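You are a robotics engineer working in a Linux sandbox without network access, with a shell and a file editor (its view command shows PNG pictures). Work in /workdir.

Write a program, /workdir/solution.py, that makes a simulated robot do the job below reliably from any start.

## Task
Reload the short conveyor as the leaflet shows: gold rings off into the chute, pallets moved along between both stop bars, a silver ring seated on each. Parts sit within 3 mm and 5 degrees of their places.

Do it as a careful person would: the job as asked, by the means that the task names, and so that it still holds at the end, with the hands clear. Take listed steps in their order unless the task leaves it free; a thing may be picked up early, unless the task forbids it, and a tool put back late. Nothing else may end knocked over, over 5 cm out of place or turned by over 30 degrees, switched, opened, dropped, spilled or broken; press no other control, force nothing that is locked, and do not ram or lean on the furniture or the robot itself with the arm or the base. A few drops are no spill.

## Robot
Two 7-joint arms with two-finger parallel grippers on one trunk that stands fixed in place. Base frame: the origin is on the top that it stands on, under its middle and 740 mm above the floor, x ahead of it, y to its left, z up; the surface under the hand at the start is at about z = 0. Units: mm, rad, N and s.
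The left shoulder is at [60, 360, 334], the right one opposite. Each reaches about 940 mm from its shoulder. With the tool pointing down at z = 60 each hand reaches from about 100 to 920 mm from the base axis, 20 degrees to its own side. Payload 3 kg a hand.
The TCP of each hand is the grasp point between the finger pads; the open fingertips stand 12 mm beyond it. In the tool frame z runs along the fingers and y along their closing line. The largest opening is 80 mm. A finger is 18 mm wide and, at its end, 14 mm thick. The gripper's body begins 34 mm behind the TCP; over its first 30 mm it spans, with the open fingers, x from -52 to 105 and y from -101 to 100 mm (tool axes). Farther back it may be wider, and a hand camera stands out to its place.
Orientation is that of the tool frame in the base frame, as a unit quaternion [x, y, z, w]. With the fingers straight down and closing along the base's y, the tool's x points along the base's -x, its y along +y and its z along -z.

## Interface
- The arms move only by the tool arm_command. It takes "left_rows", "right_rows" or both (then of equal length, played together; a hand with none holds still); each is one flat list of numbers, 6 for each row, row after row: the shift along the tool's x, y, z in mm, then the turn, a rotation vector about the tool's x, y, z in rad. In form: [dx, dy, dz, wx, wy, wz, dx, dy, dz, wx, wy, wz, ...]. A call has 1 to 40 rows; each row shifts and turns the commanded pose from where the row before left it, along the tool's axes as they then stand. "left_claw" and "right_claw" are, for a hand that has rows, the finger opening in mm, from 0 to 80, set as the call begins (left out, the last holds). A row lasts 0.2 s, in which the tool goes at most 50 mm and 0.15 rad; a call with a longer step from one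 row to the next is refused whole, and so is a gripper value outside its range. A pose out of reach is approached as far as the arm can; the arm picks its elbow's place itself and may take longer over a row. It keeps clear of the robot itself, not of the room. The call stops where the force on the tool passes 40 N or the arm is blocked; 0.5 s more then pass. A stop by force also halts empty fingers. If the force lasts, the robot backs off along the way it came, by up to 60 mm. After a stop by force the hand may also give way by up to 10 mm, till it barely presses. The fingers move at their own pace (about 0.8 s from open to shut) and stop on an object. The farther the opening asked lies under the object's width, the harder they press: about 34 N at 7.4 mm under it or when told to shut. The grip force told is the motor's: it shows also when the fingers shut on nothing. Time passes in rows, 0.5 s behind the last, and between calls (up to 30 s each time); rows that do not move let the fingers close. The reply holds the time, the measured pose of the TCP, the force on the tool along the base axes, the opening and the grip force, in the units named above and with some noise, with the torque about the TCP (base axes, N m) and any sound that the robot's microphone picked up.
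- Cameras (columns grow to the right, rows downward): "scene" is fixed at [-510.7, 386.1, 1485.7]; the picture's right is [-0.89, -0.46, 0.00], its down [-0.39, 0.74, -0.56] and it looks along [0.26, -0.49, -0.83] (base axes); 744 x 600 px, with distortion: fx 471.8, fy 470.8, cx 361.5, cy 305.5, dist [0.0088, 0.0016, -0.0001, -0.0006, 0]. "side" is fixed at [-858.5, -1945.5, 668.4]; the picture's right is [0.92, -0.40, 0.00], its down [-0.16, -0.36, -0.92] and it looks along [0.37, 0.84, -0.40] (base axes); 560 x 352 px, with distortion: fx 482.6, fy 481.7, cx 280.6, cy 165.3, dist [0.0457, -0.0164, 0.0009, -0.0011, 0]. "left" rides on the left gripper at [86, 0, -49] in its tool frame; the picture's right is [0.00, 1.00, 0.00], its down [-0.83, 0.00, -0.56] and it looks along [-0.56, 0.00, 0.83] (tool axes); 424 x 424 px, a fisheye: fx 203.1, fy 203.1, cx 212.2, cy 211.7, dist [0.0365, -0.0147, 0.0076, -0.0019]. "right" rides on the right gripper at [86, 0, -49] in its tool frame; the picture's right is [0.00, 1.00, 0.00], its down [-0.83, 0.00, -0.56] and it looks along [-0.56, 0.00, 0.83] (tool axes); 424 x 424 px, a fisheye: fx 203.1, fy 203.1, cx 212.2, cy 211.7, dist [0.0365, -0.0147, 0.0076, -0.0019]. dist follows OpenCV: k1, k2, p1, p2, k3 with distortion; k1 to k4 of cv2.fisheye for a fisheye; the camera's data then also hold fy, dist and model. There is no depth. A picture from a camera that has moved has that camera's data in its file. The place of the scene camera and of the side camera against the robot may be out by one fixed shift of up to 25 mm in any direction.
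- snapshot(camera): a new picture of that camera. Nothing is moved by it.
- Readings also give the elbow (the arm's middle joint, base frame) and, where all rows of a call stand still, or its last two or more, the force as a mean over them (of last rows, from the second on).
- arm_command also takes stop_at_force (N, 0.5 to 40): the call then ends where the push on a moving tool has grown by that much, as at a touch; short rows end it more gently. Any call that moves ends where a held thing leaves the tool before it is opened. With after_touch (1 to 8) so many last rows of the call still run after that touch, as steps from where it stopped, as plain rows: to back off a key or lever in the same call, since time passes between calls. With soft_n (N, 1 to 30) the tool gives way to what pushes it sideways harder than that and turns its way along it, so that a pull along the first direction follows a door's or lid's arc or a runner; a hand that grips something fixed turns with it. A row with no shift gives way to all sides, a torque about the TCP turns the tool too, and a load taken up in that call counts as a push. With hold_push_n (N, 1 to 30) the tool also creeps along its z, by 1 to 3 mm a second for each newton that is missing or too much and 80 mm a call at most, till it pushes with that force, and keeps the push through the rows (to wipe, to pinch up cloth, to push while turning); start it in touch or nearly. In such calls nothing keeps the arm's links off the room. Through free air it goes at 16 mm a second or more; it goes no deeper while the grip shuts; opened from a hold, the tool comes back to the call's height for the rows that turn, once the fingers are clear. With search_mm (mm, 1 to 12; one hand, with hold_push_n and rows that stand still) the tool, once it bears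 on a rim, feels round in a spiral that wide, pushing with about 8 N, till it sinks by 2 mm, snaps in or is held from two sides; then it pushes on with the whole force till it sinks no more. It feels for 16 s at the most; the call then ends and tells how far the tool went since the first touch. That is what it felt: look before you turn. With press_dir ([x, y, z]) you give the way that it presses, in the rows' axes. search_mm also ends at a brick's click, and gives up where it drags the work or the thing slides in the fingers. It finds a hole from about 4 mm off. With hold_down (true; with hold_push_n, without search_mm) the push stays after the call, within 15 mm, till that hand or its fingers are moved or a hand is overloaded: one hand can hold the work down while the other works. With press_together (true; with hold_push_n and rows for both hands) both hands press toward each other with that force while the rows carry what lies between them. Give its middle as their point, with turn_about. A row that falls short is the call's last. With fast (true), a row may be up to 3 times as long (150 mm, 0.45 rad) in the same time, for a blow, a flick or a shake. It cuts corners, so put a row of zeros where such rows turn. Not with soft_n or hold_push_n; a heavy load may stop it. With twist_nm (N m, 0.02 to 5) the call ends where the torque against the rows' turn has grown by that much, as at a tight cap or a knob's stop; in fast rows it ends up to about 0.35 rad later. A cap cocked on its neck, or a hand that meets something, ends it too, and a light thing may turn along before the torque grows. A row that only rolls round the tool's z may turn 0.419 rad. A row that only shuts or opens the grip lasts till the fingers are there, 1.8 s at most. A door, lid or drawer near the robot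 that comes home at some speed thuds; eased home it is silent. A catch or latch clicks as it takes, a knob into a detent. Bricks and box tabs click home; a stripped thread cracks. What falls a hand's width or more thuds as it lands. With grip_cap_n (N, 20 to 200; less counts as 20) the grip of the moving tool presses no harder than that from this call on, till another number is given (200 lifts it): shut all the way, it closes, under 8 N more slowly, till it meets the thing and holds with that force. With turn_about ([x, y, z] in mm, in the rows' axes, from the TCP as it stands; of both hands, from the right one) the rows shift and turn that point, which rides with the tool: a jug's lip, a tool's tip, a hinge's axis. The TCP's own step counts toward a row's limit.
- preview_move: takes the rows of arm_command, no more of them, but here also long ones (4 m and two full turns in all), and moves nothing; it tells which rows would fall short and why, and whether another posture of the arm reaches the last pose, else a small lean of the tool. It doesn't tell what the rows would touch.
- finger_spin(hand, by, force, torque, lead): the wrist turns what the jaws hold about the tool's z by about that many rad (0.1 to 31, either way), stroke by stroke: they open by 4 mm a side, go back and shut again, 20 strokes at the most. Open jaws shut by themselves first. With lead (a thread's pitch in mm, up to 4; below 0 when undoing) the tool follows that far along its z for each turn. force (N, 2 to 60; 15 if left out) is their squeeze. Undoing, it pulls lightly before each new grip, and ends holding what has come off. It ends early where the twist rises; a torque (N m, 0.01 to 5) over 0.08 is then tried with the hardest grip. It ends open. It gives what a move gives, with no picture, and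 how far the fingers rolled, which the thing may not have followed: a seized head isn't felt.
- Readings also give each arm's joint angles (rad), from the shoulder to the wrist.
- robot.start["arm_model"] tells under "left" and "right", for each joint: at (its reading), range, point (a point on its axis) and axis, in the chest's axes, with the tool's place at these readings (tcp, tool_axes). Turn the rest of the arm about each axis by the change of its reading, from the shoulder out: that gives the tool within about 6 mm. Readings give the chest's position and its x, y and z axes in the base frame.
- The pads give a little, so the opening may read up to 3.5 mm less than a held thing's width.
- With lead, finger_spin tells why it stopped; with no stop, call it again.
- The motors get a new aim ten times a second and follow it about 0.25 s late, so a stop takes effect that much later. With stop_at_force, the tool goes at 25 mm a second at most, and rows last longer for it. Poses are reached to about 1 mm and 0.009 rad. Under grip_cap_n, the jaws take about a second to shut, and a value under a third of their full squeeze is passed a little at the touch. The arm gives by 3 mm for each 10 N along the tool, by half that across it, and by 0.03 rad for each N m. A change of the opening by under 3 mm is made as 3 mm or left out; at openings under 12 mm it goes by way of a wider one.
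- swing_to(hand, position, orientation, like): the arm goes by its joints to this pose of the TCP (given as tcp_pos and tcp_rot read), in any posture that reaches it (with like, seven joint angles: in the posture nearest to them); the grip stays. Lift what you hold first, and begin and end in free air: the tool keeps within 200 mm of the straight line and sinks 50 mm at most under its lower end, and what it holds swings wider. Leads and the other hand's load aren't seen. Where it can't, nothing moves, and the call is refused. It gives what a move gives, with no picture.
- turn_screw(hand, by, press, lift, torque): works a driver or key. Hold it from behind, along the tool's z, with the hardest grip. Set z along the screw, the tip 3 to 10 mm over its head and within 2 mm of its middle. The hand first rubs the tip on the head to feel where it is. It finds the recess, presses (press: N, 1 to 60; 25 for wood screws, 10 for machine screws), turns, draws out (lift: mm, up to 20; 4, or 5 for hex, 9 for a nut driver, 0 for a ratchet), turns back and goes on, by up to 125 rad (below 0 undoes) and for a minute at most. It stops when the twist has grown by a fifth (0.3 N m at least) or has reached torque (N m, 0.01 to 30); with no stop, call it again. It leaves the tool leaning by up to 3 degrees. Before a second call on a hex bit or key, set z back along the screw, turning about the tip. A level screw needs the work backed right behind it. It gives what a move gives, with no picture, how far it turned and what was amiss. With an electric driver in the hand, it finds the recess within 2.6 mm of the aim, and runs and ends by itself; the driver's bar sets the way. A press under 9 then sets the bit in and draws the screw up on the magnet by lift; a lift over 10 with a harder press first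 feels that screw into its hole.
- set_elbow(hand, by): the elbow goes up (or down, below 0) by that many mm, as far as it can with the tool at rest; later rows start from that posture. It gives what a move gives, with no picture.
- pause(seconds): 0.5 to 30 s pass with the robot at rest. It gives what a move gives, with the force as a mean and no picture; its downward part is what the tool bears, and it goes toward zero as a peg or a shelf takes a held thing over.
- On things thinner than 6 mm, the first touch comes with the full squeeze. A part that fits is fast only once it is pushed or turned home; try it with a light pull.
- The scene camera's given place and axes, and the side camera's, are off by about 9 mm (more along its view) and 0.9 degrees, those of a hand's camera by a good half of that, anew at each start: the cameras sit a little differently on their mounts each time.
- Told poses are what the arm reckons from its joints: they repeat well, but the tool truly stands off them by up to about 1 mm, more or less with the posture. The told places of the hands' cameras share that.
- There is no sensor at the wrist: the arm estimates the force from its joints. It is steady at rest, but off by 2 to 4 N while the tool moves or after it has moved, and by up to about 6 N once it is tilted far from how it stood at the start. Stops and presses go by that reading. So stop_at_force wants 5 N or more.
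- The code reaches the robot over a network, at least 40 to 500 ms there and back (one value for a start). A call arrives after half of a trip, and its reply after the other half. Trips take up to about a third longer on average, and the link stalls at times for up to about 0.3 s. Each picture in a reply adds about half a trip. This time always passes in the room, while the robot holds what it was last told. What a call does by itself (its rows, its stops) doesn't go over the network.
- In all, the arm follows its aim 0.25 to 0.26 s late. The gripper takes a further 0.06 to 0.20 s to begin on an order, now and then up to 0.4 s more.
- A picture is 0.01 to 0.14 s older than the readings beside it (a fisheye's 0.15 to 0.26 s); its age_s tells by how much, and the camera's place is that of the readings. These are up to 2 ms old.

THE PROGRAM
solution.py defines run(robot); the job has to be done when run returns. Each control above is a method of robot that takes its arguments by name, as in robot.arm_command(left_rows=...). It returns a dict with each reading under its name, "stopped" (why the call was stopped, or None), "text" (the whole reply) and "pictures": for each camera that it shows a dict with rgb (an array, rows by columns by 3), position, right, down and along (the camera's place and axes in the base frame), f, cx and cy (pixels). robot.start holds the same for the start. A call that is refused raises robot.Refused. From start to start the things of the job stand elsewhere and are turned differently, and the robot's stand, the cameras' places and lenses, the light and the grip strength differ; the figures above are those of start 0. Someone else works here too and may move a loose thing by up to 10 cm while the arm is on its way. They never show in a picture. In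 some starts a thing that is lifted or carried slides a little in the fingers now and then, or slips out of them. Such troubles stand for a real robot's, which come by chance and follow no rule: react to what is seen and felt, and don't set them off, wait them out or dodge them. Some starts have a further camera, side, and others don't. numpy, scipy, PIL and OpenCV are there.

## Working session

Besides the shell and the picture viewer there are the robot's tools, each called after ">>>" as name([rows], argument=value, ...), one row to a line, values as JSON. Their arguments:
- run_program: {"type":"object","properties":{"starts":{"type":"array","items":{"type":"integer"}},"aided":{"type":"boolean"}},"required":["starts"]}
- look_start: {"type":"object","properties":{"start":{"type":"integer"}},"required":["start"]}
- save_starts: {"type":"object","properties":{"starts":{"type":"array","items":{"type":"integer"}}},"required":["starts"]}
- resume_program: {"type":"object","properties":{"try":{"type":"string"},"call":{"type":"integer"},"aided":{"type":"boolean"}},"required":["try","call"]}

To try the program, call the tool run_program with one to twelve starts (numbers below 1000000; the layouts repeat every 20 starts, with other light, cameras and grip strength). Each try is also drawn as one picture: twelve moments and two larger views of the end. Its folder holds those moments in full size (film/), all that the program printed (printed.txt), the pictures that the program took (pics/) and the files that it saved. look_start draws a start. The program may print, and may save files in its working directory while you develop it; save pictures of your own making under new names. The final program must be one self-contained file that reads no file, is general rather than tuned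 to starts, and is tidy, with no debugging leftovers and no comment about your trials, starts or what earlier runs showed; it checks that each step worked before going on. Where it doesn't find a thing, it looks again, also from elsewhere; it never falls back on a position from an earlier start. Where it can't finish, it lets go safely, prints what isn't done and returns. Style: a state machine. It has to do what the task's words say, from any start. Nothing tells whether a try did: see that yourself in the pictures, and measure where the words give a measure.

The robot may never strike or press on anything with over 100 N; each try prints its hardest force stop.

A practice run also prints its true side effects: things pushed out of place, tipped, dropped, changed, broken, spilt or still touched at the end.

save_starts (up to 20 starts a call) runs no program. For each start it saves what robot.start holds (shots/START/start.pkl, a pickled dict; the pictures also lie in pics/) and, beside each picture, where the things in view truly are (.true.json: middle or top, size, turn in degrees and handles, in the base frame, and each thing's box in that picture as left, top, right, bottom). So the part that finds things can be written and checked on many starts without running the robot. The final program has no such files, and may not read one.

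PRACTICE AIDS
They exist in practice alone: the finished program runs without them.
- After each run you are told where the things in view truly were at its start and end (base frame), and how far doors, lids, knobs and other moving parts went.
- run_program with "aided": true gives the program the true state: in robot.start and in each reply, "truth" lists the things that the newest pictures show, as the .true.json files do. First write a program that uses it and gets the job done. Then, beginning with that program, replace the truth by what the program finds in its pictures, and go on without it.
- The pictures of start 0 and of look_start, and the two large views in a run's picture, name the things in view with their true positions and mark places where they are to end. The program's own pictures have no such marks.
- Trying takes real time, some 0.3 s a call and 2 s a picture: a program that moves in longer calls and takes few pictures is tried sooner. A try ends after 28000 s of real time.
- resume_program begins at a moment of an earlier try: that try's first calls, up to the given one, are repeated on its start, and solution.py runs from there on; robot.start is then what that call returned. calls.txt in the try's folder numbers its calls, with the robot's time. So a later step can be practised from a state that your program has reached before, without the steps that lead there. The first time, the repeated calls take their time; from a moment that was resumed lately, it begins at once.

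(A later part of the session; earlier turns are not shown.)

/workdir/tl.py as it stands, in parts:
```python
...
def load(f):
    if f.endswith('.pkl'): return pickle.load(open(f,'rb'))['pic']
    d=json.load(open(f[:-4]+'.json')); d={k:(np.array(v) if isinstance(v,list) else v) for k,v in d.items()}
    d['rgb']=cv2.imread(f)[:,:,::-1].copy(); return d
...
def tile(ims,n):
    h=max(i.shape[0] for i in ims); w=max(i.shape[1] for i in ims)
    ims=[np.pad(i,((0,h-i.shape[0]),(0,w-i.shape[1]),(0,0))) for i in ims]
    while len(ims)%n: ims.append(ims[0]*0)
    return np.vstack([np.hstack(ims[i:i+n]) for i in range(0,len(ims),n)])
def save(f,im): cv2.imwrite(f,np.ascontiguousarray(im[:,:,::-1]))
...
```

```bash
cd /workdir && ls && cat lib0.py && cat body.py && cat tl.py && cat cal0.py
```

```text
M1.pkl
body.py
cal0.py
lib0.py
pics
runs
shots
solution.py
start0
tl.py
v
import numpy as np, cv2, pickle
from scipy.spatial.transform import Rotation as Rot
DOWN = np.array([[-1.,0,0],[0,1,0],[0,0,-1]])
def ori(yaw=0., pitch=0., roll=0.):
    # yaw about base z (deg); pitch>0 leans the fingers toward +x (before yaw)
    return (Rot.from_euler('z',yaw,degrees=True)*Rot.from_euler('x',roll,degrees=True)*Rot.from_euler('y',-pitch,degrees=True)).as_matrix()@DOWN
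class R:
    def __init__(s, robot):
        s.r=robot; s.last=robot.start; s.n=0; s.log=[]
        s.cmd={h:s.meas(h) for h in('left','right')}
    def meas(s,h):
        return np.array(s.last[h+'_tcp_pos'],float), Rot.from_quat(s.last[h+'_tcp_rot']).as_matrix()
    def rows(s,h,p,Rm,step=45.,astep=0.14,n=None):
        p0,R0=s.cmd[h]; p=np.array(p,float)
        w=Rot.from_matrix(R0.T@Rm).as_rotvec()
        if n is None: n=max(1,int(np.ceil(max(np.linalg.norm(p-p0)/step,np.linalg.norm(w)/astep))))
        out=[];Rc=R0
        for i in range(n):
            out+=list(Rc.T@(p-p0)/n)+list(w/n); Rc=Rc@Rot.from_rotvec(w/n).as_matrix()
        return [float(x) for x in out]
    def go(s,h,p,Rm=None,claw=None,step=45.,**kw):
        if Rm is None: Rm=s.cmd[h][1]
        rows=s.rows(h,p,Rm,step)
        while rows:
            a={h+'_rows':rows[:240]}; rows=rows[240:]
            if claw is not None: a[h+'_claw']=claw
            s.last=s.r.arm_command(**a,**kw)
            if s.last['stopped']: break
        s.cmd[h]=(np.array(p,float),Rm)
        if s.last['stopped']: s.cmd[h]=s.meas(h)
        m=s.meas(h)
        print('go',h,np.round(p,1),'->',m[0],'aerr',np.round(Rot.from_matrix(m[1]@Rm.T).as_rotvec(),3),'F',s.last[h+'_force'],'w',s.last[h+'_grip_width'],s.last['stopped'],list(s.last.get('pictures',{})),'t',s.last['time'])
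        return s.last
    def snap(s,cam,tag=''):
        r=s.r.snapshot(camera=cam)
        s.n+=1
        pickle.dump(dict(pic=r['pictures'][cam],truth=r.get('truth'),read={k:v for k,v in s.last.items() if k not in('pictures',)}),open(f'snap_{s.n:03d}_{cam}{tag}.pkl','wb'))
        return r
    def view(s,h,target,dist,yaw,pitch,off=0,tag=''):
        # camera at dist from target; off: degrees the target lies from the optical axis, away from the fingers
        Rm=ori(yaw,pitch); a=np.radians(34.2-off)
        d=Rm@np.array([-np.sin(a),0,np.cos(a)])
        p=np.array(target,float)-d*dist-Rm@np.array([86.,0,-49])
        s.go(h,p,Rm); 
        s.r.pause(seconds=0.5)
        return s.snap(h,tag)
def T(r,name): return [(t['centre'],t['yaw'],t['tilt']) for t in r['truth'] if name in t['name']]
def claw(s,h,w):
    s.last=s.r.arm_command(**{h+'_rows':[0.]*6*2,h+'_claw':w})
    print('claw',w,s.last[h+'_grip_width'],s.last[h+'_finger_force'],s.last[h+'_force'],s.last[h+'_tcp_pos'],s.last['time'])
def near(r,name,p):
    t=min(T(r,name),key=lambda t:np.hypot(t[0][0]-p[0],t[0][1]-p[1]))
    if np.hypot(t[0][0]-p[0],t[0][1]-p[1])>3: print('MOVED',name,p,t)
    return t[0]
def held(s,h,name):
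    r=s.snap(h,'_held'); p=s.meas(h)[0]
    t=min(T(r,name),key=lambda t:np.linalg.norm(t[0]-p))
    print('HELD',name,np.round(t[0]-p,1),t[1:],s.last[h+'_grip_width'])
def run(robot):
    s=R(robot); st=robot.start
    red=T(st,'red')[0][0]; X=red[0]-160; Y=red[1]-58
    L=-28
    s.go('right',[430,-300,250],ori(0,L))
    s.go('left',[430,330,250],ori(0,L))
    s.snap('left','_ov'); s.snap('right','_ov')
    for h,TT in (('left',[X,Y-13,60]),('right',[X,Y-180,60])):
        for yaw,pitch,dist in ((0,-28,170),(50,-28,190),(-50,-28,190),(0,-28,260)):
            s.view(h,TT,dist,yaw,pitch,0,'_cal')
        s.go(h,[430,330 if h=='left' else -300,250],ori(0,L))
    for i in range(3):
        y=Y+335-110*i
        s.go('left',[X,y,160],ori(0,L),claw=80); c=near(s.snap('left','_g'),'gold',[X,y])
        s.go('left',[c[0],c[1],160])
        s.go('left',[c[0],c[1],113.5],step=20); claw(s,'left',0)
        s.go('left',[c[0],c[1],145],step=10); held(s,'left','gold')
        yc=Y+338-60.7*i
        s.go('left',[X+125,yc,145],ori(-90,L))
        s.go('left',[X+125,yc,100]); held(s,'left','gold')
        s.go('left',[X+125,yc,70],step=4,stop_at_force=6)
        claw(s,'left',70)
        s.go('left',[X+125,yc,150]); print(T(s.snap('left','_ch'),'gold'))
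    s.go('left',[X,Y+225,160],ori(0,L),claw=80); s.snap('left','_peg')
    s.go('left',[400,380,200],ori(0,L))
    s.go('right',[red[0],red[1],150],ori(0,L),claw=40)
    s.go('right',[red[0],red[1],100],ori(0,L),claw=40); c=near(s.snap('right','_bar'),'red',red)
    s.go('right',[c[0],c[1],38],step=20); claw(s,'right',0)
    s.go('right',[c[0],c[1],70],step=5); held(s,'right','red')
    s.go('right',[c[0],c[1],130]);
    s.go('right',[X,Y-345,130]); held(s,'right','red')
    s.go('right',[X,Y-345,100]);
    s.go('right',[X,Y-345,70],step=4,stop_at_force=8)
    claw(s,'right',40)
    s.go('right',[X,Y-345,150]); print(T(s.snap('right','_bar'),'red'))
    s.go('right',[400,-380,220])
    s.go('left',[X,Y+335,160],ori(0,L),claw=50); c=near(s.snap('left','_peg'),'pallet',[X,Y+335])
    s.go('left',[c[0],c[1],104],step=20); claw(s,'left',0)
    for y in (Y+100,Y-60):
        s.go('left',[X,y,104],step=15); held(s,'left','pallet')
    s.go('left',[X,Y-90,104],step=4,stop_at_force=8)
    claw(s,'left',50)
    s.go('left',[X,Y-80,170]); print(T(s.snap('left','_push'),'pallet'))
    s.go('left',[400,380,200],ori(0,L))
    s.go('right',[red[0],red[1]-56,150],ori(0,L),claw=40)
    s.go('right',[red[0],red[1]-56,100],ori(0,L),claw=40); c=near(s.snap('right','_bar'),'yellow',[red[0],red[1]-56])
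    s.go('right',[c[0],c[1],48],step=20); claw(s,'right',0)
    s.go('right',[c[0],c[1],80],step=5); held(s,'right','yellow')
    s.go('right',[c[0],c[1],135]);
    s.go('right',[X,Y-13,135])
    s.go('right',[X,Y-13,110]); held(s,'right','yellow')
    s.go('right',[X,Y-13,80],step=4,stop_at_force=8)
    claw(s,'right',30)
    s.go('right',[X,Y-13,160]); print(T(s.snap('right','_bar'),'yellow'))
    for i,(c,_,_) in enumerate(sorted(T(st,'silver'),key=lambda t:t[0][1])):
        s.go('right',[X,Y-286+104*i,160],ori(0,L),claw=80); r=s.snap('right','_peg')
        pal=min(T(r,'pallet'),key=lambda t:abs(t[0][1]-(Y-286+104*i)))[0]
        s.go('right',[c[0],c[1],160],ori(0,L),claw=72)
        s.go('right',[c[0],c[1],100]); c=near(s.snap('right','_s'),'silver',c)
        s.go('right',[c[0],c[1],100])
        s.go('right',[c[0],c[1],27],step=20); claw(s,'right',0)
        s.go('right',[c[0],c[1],145]); held(s,'right','silver')
        s.go('right',[pal[0],pal[1],145])
        s.go('right',[pal[0],pal[1],128]); held(s,'right','silver')
        s.go('right',[pal[0],pal[1],100],step=4,stop_at_force=8)
        claw(s,'right',80)
        s.go('right',[pal[0],pal[1],170]); print(T(s.snap('right','_done'),'silver'))
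    s.go('right',[400,-380,220])
    print('\n'*1+' '*1500)
import sys,pickle,cv2,numpy as np,glob,json
def load(f):
    if f.endswith('.pkl'): return pickle.load(open(f,'rb'))['pic']
    d=json.load(open(f[:-4]+'.json')); d={k:(np.array(v) if isinstance(v,list) else v) for k,v in d.items()}
    d['rgb']=cv2.imread(f)[:,:,::-1].copy(); return d
def project(c,P):
    P=np.asarray(P,float)-c['position']
    x,y,z=P@c['right'],P@c['down'],P@c['along']
    k=c['dist']
    if c['model']=='fisheye':
        r=np.hypot(x,y); th=np.arctan2(r,z); t2=th*th
        d=th*(1+t2*(k[0]+t2*(k[1]+t2*(k[2]+t2*k[3]))))/np.maximum(r,1e-9)
        return np.stack([c['cx']+c['f']*x*d,c['cy']+c['fy']*y*d],-1)
    x,y=x/z,y/z; r2=x*x+y*y; d=1+r2*(k[0]+r2*(k[1]+r2*k[4]))
    return np.stack([c['cx']+c['f']*(x*d+2*k[2]*x*y+k[3]*(r2+2*x*x)),c['cy']+c['fy']*(y*d+k[2]*(r2+2*y*y)+2*k[3]*x*y)],-1)
def plane(c,o,u,v,nu,nv):
    U,V=np.meshgrid(np.arange(nu),np.arange(nv))
    P=np.array(o,float)+U[...,None]*np.array(u,float)+V[...,None]*np.array(v,float)
    q=project(c,P).astype(np.float32)
    return cv2.remap(c['rgb'],q[...,0],q[...,1],cv2.INTER_CUBIC)
def top(c,z,x0,x1,y0,y1,res=0.5):
    # x up, y left
    return plane(c,[x1,y1,z],[0,-res,0],[-res,0,0],int((y1-y0)/res),int((x1-x0)/res))
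def tile(ims,n):
    h=max(i.shape[0] for i in ims); w=max(i.shape[1] for i in ims)
    ims=[np.pad(i,((0,h-i.shape[0]),(0,w-i.shape[1]),(0,0))) for i in ims]
    while len(ims)%n: ims.append(ims[0]*0)
    return np.vstack([np.hstack(ims[i:i+n]) for i in range(0,len(ims),n)])
def save(f,im): cv2.imwrite(f,np.ascontiguousarray(im[:,:,::-1]))
def up(im,k=2): return cv2.resize(im,None,fx=k,fy=k,interpolation=cv2.INTER_CUBIC)
def ray(c,uv):
    uv=np.asarray(uv,float); x=(uv[...,0]-c['cx'])/c['f']; y=(uv[...,1]-c['cy'])/c['fy']
    d=np.hypot(x,y); th=d.copy(); k=c['dist']
    for _ in range(10):
        t2=th*th; th=d/(1+t2*(k[0]+t2*(k[1]+t2*(k[2]+t2*k[3]))))
    s=np.sin(th)/np.maximum(d,1e-9)
    return (x*s)[...,None]*c['right']+(y*s)[...,None]*c['down']+np.cos(th)[...,None]*c['along']
def grid(im,x0,x1,y0,y1,res,step=20):
    im=im.copy()
    for x in range(int(np.ceil(x0/step))*step,int(x1),step):
        r=int((x1-x)/res); cv2.line(im,(0,r),(8,r),(0,255,255),1); cv2.putText(im,str(x),(10,r+4),0,0.35,(0,255,255),1)
        for y in range(int(np.ceil(y0/step))*step,int(y1),step):
            cv2.circle(im,(int((y1-y)/res),r),1,(0,255,255),-1)
    for y in range(int(np.ceil(y0/step))*step,int(y1),step):
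        c=int((y1-y)/res); cv2.line(im,(c,0),(c,8),(0,255,255),1); cv2.putText(im,str(y),(c-10,20),0,0.35,(0,255,255),1)
    return im
def tri(obs):
    A=np.zeros((3,3));b=np.zeros(3)
    for c,uv in obs:
        d=ray(c,uv); d/=np.linalg.norm(d); M=np.eye(3)-np.outer(d,d); A+=M; b+=M@c['position']
    p=np.linalg.solve(A,b)
    return p,[np.round(project(c,p)-uv,2) for c,uv in obs]
from tl import *
from scipy.optimize import least_squares
from scipy.spatial.transform import Rotation as Rot
def corr(c,m):
    A=np.array([c['right'],c['down'],c['along']]).T
    u,_,vt=np.linalg.svd(A); A=u@vt
    d=dict(c); d['position']=c['position']+A@m[:3]; B=A@Rot.from_rotvec(m[3:]).as_matrix()
    d['right'],d['down'],d['along']=B.T; return d
def hole(c,p,R=14,res=.25):
    n=int(2*R/res)+1
    q=project(c,p)
    if not(np.hypot(q[0]-212,q[1]-212)<225 and 10<q[0]<414 and 10<q[1]<414): return None
    g=plane(c,[p[0]-R,p[1]-R,p[2]],[res,0,0],[0,res,0],n,n).astype(np.float32).mean(2)
    g=np.log(g+5)
    a=cv2.GaussianBlur(g,(0,0),2.5/res); i=np.unravel_index(a.argmin(),a.shape)
    yy,xx=np.mgrid[:n,:n]; r=np.hypot(xx-i[1],yy-i[0])*res
    ring=g[(r>7)&(r<9)]
    if len(ring)<500 or ring.std()>.15 or ring.mean()-a[i]<.5: return None
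    G=np.exp(g); bg=np.exp(np.median(ring)); lo=G[r<2].mean()
    w=np.clip((bg*.8-G)/(bg*.8-lo-.3*(bg-lo)),0,1)*(r<7)
    cx,cy=(w*xx).sum()/w.sum(),(w*yy).sum()/w.sum()
    return project(c,np.array([p[0]-R+cx*res,p[1]-R+cy*res,p[2]]))
def calib(L,H,m=None):
    m=np.zeros(6) if m is None else m; H=np.array(H,float)
    for it in range(3):
        obs=[(i,j,hole(corr(c,m),h)) for i,c in enumerate(L) for j,h in enumerate(H)]
        obs=[o for o in obs if o[2] is not None]
        def f(x):
            C=[corr(c,x[:6]) for c in L]; P=x[6:].reshape(-1,3)
            return np.r_[np.concatenate([project(C[i],P[j])-q for i,j,q in obs]),(P-H).ravel()*.001]
        r=least_squares(f,np.r_[m,H.ravel()],loss='soft_l1',f_scale=.5,x_scale=np.r_[1,1,1,.005,.005,.005,np.ones(H.size)])
        m=r.x[:6];H=r.x[6:].reshape(-1,3)
    e=r.fun[:2*len(obs)].reshape(-1,2)
    print(len(obs),'rms',np.sqrt((e**2).mean()),np.round(m,4)); print(np.round(H,2))
    for (i,j,q),ee in zip(obs,e): print((i,j),np.round(ee,1),end=' ')
    print()
    return m,H
if __name__=='__main__':
    H=[[354,43,56],[262,43,56],[354,-288,56],[262,-288,56]]
    M={}
    for h in('right','left'):
        fs=sorted(glob.glob(f'runs/00[34]_start1/snap*{h}.pkl'))
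        L=[load(f) for f in fs]
        M[h],_=calib(L,H)
    pickle.dump(M,open('M1.pkl','wb'))
```

```bash
cd /workdir && ls runs && ls runs/007_start0 | head -80 && cat shots/0/pics/000_scene.true.json | head -120
```

```text
002_start1
003_start1
004_start1
005_start2
006_start1
007_start0
007_start16
007_start19
007_start2
007_start3
007_start4
007_start5
007_start6
007_start7
007_start9
calls.txt
film
film.png
pics
printed.txt
snap_001_left_ov.pkl
snap_002_right_ov.pkl
snap_003_left_cal.pkl
snap_004_left_cal.pkl
snap_005_left_cal.pkl
snap_006_left_cal.pkl
snap_007_right_cal.pkl
snap_008_right_cal.pkl
snap_009_right_cal.pkl
snap_010_right_cal.pkl
snap_011_left_g.pkl
snap_012_left_held.pkl
snap_013_left_held.pkl
snap_014_left_ch.pkl
snap_015_left_g.pkl
snap_016_left_held.pkl
snap_017_left_held.pkl
snap_018_left_ch.pkl
snap_019_left_g.pkl
snap_020_left_held.pkl
snap_021_left_held.pkl
snap_022_left_ch.pkl
snap_023_left_peg.pkl
snap_024_right_bar.pkl
snap_025_right_held.pkl
snap_026_right_held.pkl
snap_027_right_bar.pkl
snap_028_left_peg.pkl
snap_029_left_held.pkl
snap_030_left_held.pkl
snap_031_left_push.pkl
snap_032_right_bar.pkl
snap_033_right_held.pkl
snap_034_right_held.pkl
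snap_035_right_bar.pkl
snap_036_right_peg.pkl
snap_037_right_s.pkl
snap_038_right_held.pkl
snap_039_right_held.pkl
snap_040_right_done.pkl
snap_041_right_peg.pkl
snap_042_right_s.pkl
snap_043_right_held.pkl
snap_044_right_held.pkl
snap_045_right_done.pkl
snap_046_right_peg.pkl
snap_047_right_s.pkl
snap_048_right_held.pkl
snap_049_right_held.pkl
snap_050_right_done.pkl
solution.py
{"time_s": 0.0, "things": [{"name": "gold hub ring", "centre": [308.0, 175.0, 98.0], "size": [58.0, 57.0, 22.0], "yaw": 180.0, "tilt": 0, "foot_top_z": [87.0, 109.0], "box": [162, 391, 182, 411]}, {"name": "small pallet", "centre": [308.0, 175.0, 71.0], "size": [104.0, 104.0, 57.0], "yaw": -90.0, "tilt": 0, "foot_top_z": [42.0, 99.0], "box": [157, 387, 194, 423]}, {"name": "silver hub ring", "centre": [474.0, -139.0, 15.0], "size": [58.0, 57.0, 22.0], "yaw": 178.0, "tilt": 0, "foot_top_z": [4.0, 26.0], "box": [193, 310, 211, 326]}, {"name": "gold hub ring", "centre": [308.0, 285.0, 98.0], "size": [58.0, 57.0, 22.0], "yaw": 180.0, "tilt": 0, "foot_top_z": [87.0, 109.0], "box": [143, 421, 159, 432]}, {"name": "small pallet", "centre": [308.0, 285.0, 71.0], "size": [104.0, 104.0, 57.0], "yaw": -90.0, "tilt": 0, "foot_top_z": [42.0, 99.0], "box": [141, 416, 170, 436]}, {"name": "silver hub ring", "centre": [471.0, -229.0, 15.0], "size": [58.0, 57.0, 22.0], "yaw": 178.0, "tilt": 0, "foot_top_z": [4.0, 26.0], "box": [209, 293, 226, 309]}, {"name": "gold hub ring", "centre": [310.0, 399.0, 98.0], "size": [58.0, 57.0, 22.0], "yaw": 180.0, "tilt": 0, "foot_top_z": [87.0, 109.0]}, {"name": "small pallet", "centre": [310.0, 399.0, 71.0], "size": [104.0, 104.0, 57.0], "yaw": -90.0, "tilt": 0, "foot_top_z": [42.0, 99.0], "box": [104, 468, 128, 489]}, {"name": "silver hub ring", "centre": [469.0, -319.0, 15.0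], "size": [58.0, 57.0, 22.0], "yaw": 178.0, "tilt": 0, "foot_top_z": [4.0, 26.0], "box": [225, 277, 241, 291]}, {"name": "red stop bar", "centre": [468.0, 118.0, 24.0], "size": [16.0, 116.0, 36.0], "yaw": -90.0, "tilt": 0, "foot_top_z": [6.0, 42.0], "box": [138, 363, 169, 384]}, {"name": "yellow stop bar", "centre": [468.0, 62.0, 24.0], "size": [16.0, 116.0, 36.0], "yaw": -90.0, "tilt": 0, "foot_top_z": [6.0, 42.0], "box": [149, 350, 180, 371]}, {"name": "conveyor leaflet", "centre": [648.0, 45.0, 133.0], "size": [420.0, 193.0, 265.0], "yaw": -91.0, "tilt": 0, "foot_top_z": [0.0, 265.0], "box": [42, 251, 191, 379]}, {"name": "blank tray", "centre": [471.0, -229.0, 6.0], "size": [280.0, 100.0, 11.0], "yaw": -92.0, "tilt": 0, "foot_top_z": [0.0, 11.0], "box": [184, 272, 251, 335]}, {"name": "accordion spring", "centre": [362.0, -419.0, 15.0], "size": [11.0, 9.0, 19.0], "yaw": -90.0, "tilt": 0, "foot_top_z": [5.0, 24.0]}, {"name": "accordion spring", "centre": [318.0, -419.0, 15.0], "size": [11.0, 9.0, 19.0], "yaw": -90.0, "tilt": 0, "foot_top_z": [5.0, 24.0]}]}
```

```bash
cd /workdir && python -c "
from tl import *
ims=[]
for s in (0,2,3,4,5,6):
    for t in ('001_left_ov','002_right_ov'):
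        ims.append(load(f'runs/007_start{s}/snap_{t}.pkl')['rgb'][::-1,::-1])
save('v/a.png',tile(ims,4))
"; ls start0/pics; cat start0/pics/000_left.json
```

```text
000_left.json
000_left.png
000_right.json
000_right.png
000_scene.json
000_scene.png
000_side.json
000_side.png
{"position": [470.6, 375.3, 327.6], "right": [-0.0012, 1.0, -0.0008], "down": [0.8263, 0.0015, 0.5631], "along": [0.5631, 0.0, -0.8263], "f": 203.1, "cx": 212.2, "cy": 211.7, "fy": 203.1, "dist": [0.0365, -0.0147, 0.0076, -0.0019], "model": "fisheye", "age_s": 0.239}
```

View /workdir/v/a.png

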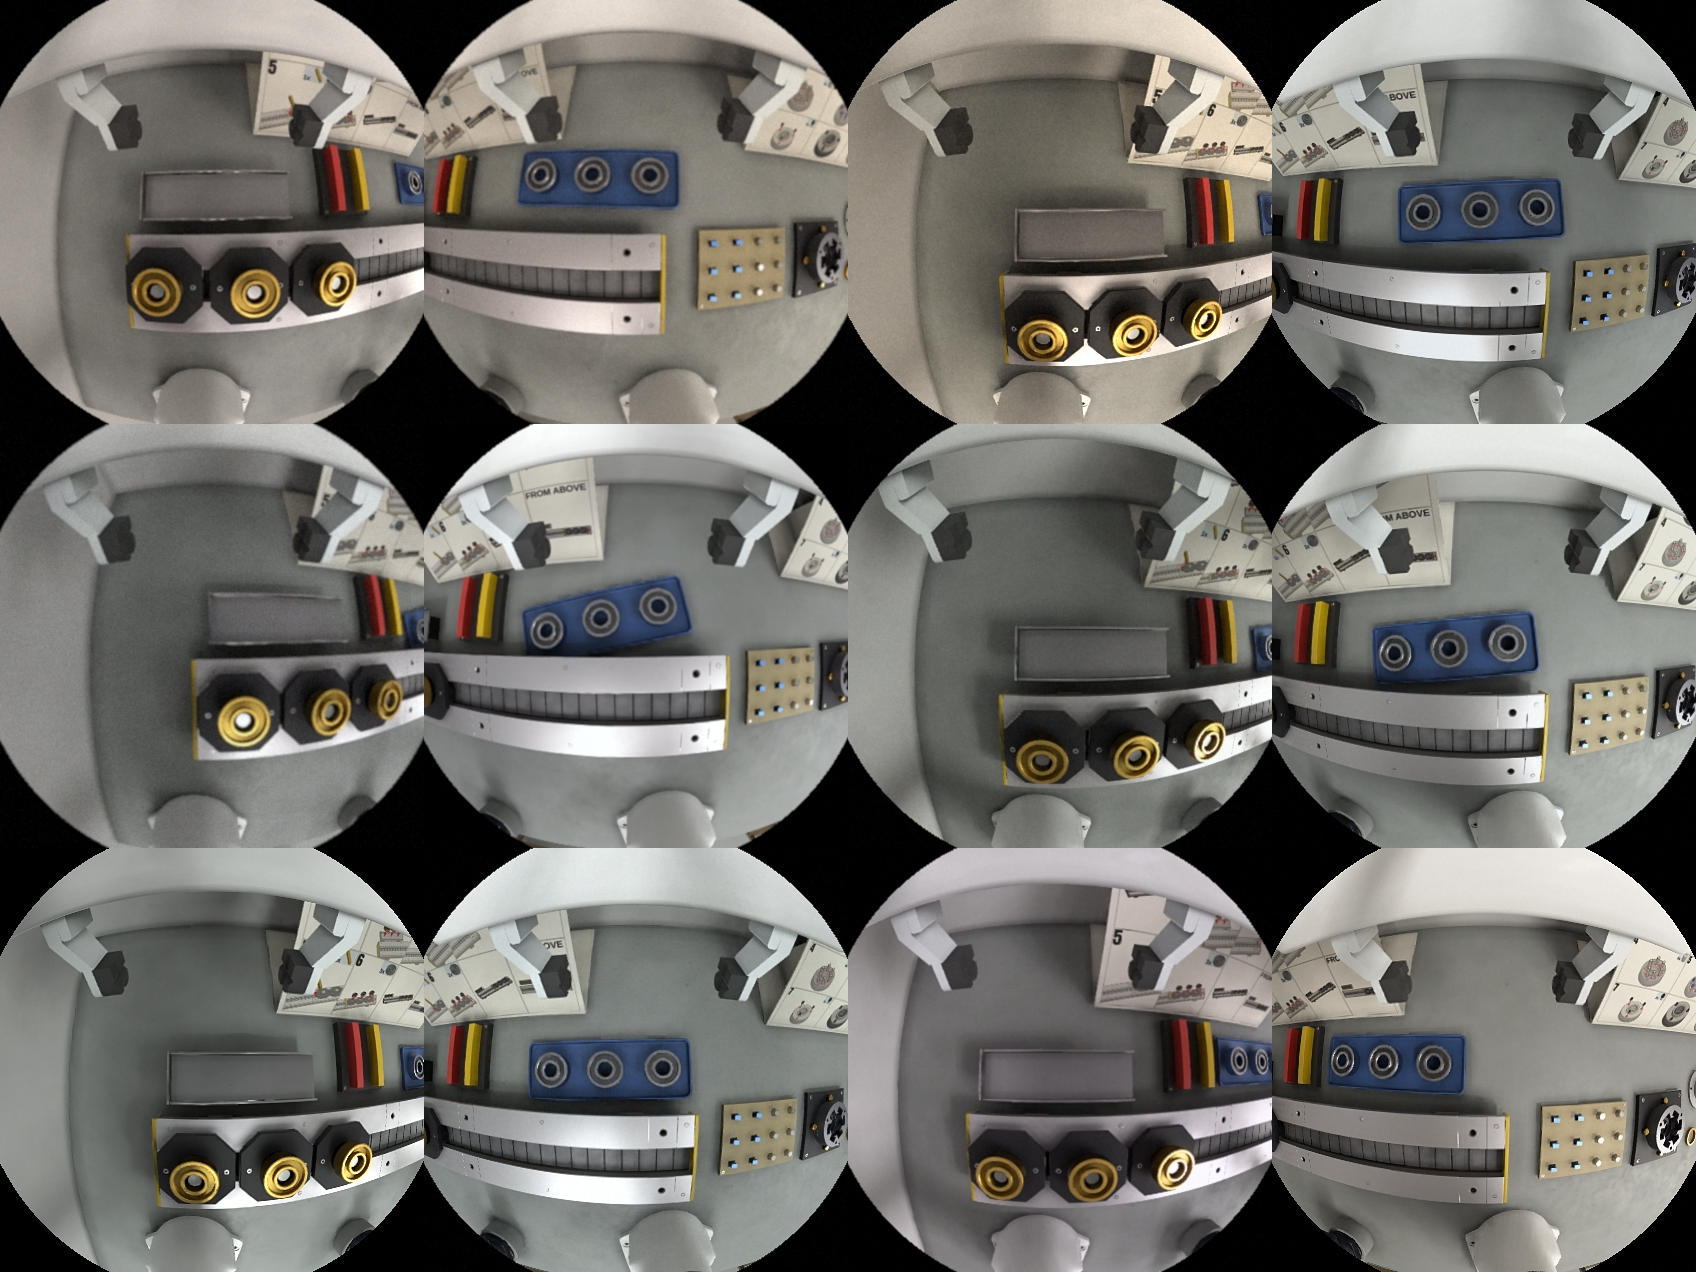

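View /workdir/runs/007_start0/film.png

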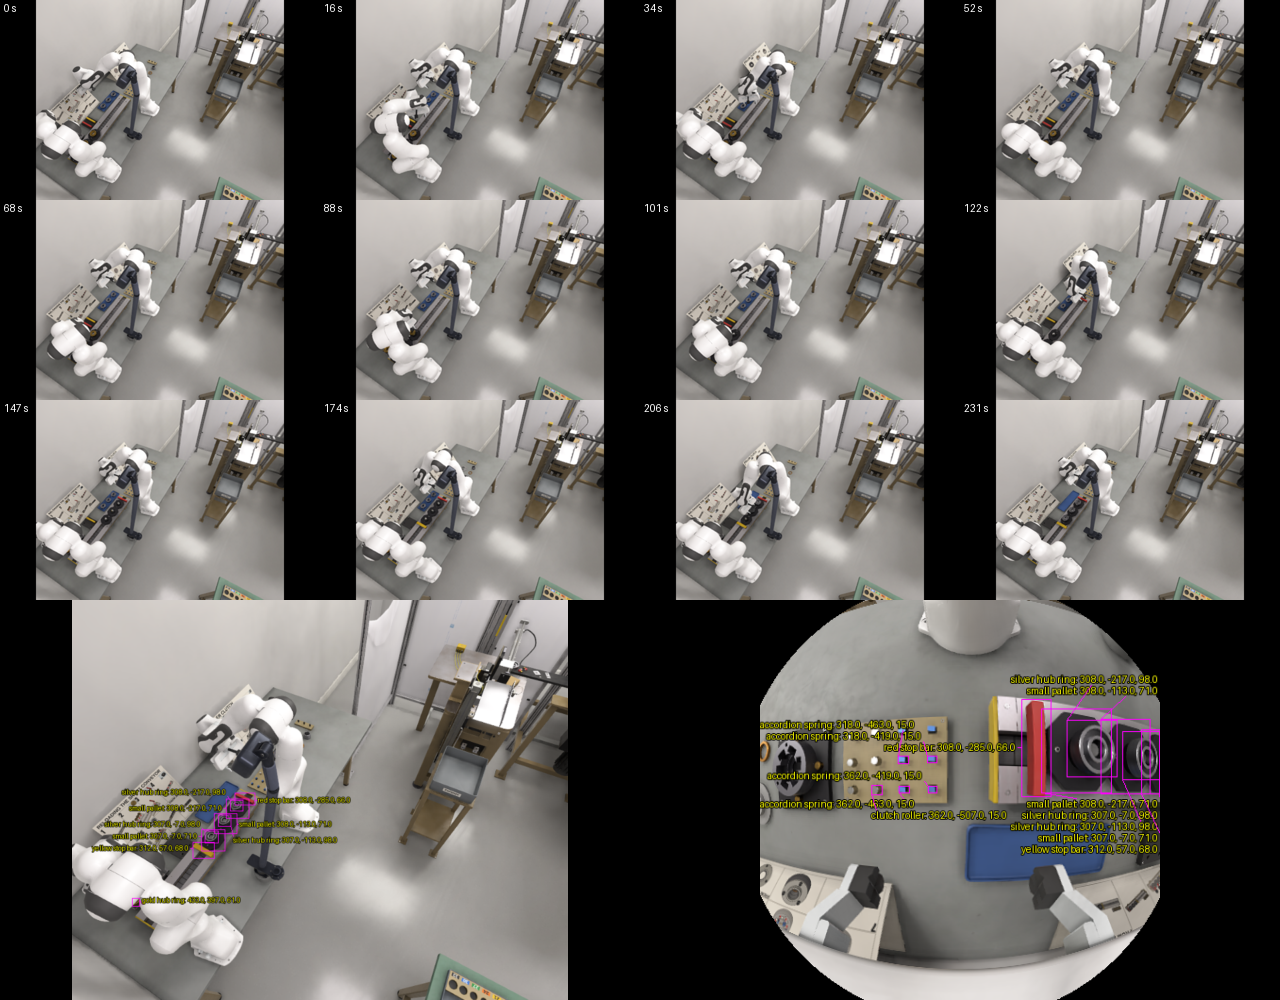

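```bash
cd /workdir && python -c "
from tl import *
ims=[]
for t in ('011_left_g','012_left_held','013_left_held','022_left_ch','023_left_peg','024_right_bar','025_right_held','026_right_held','031_left_push','036_right_peg','037_right_s','039_right_held'):
    ims.append(load(f'runs/007_start3/snap_{t}.pkl')['rgb'][::-1,::-1])
save('v/a.png',tile(ims,4))
"; ls v | head -50
```

```text
a.png
b.png
leaf.npy
scene0.png
scene12.png
scene16.png
scene4.png
scene8.png
```

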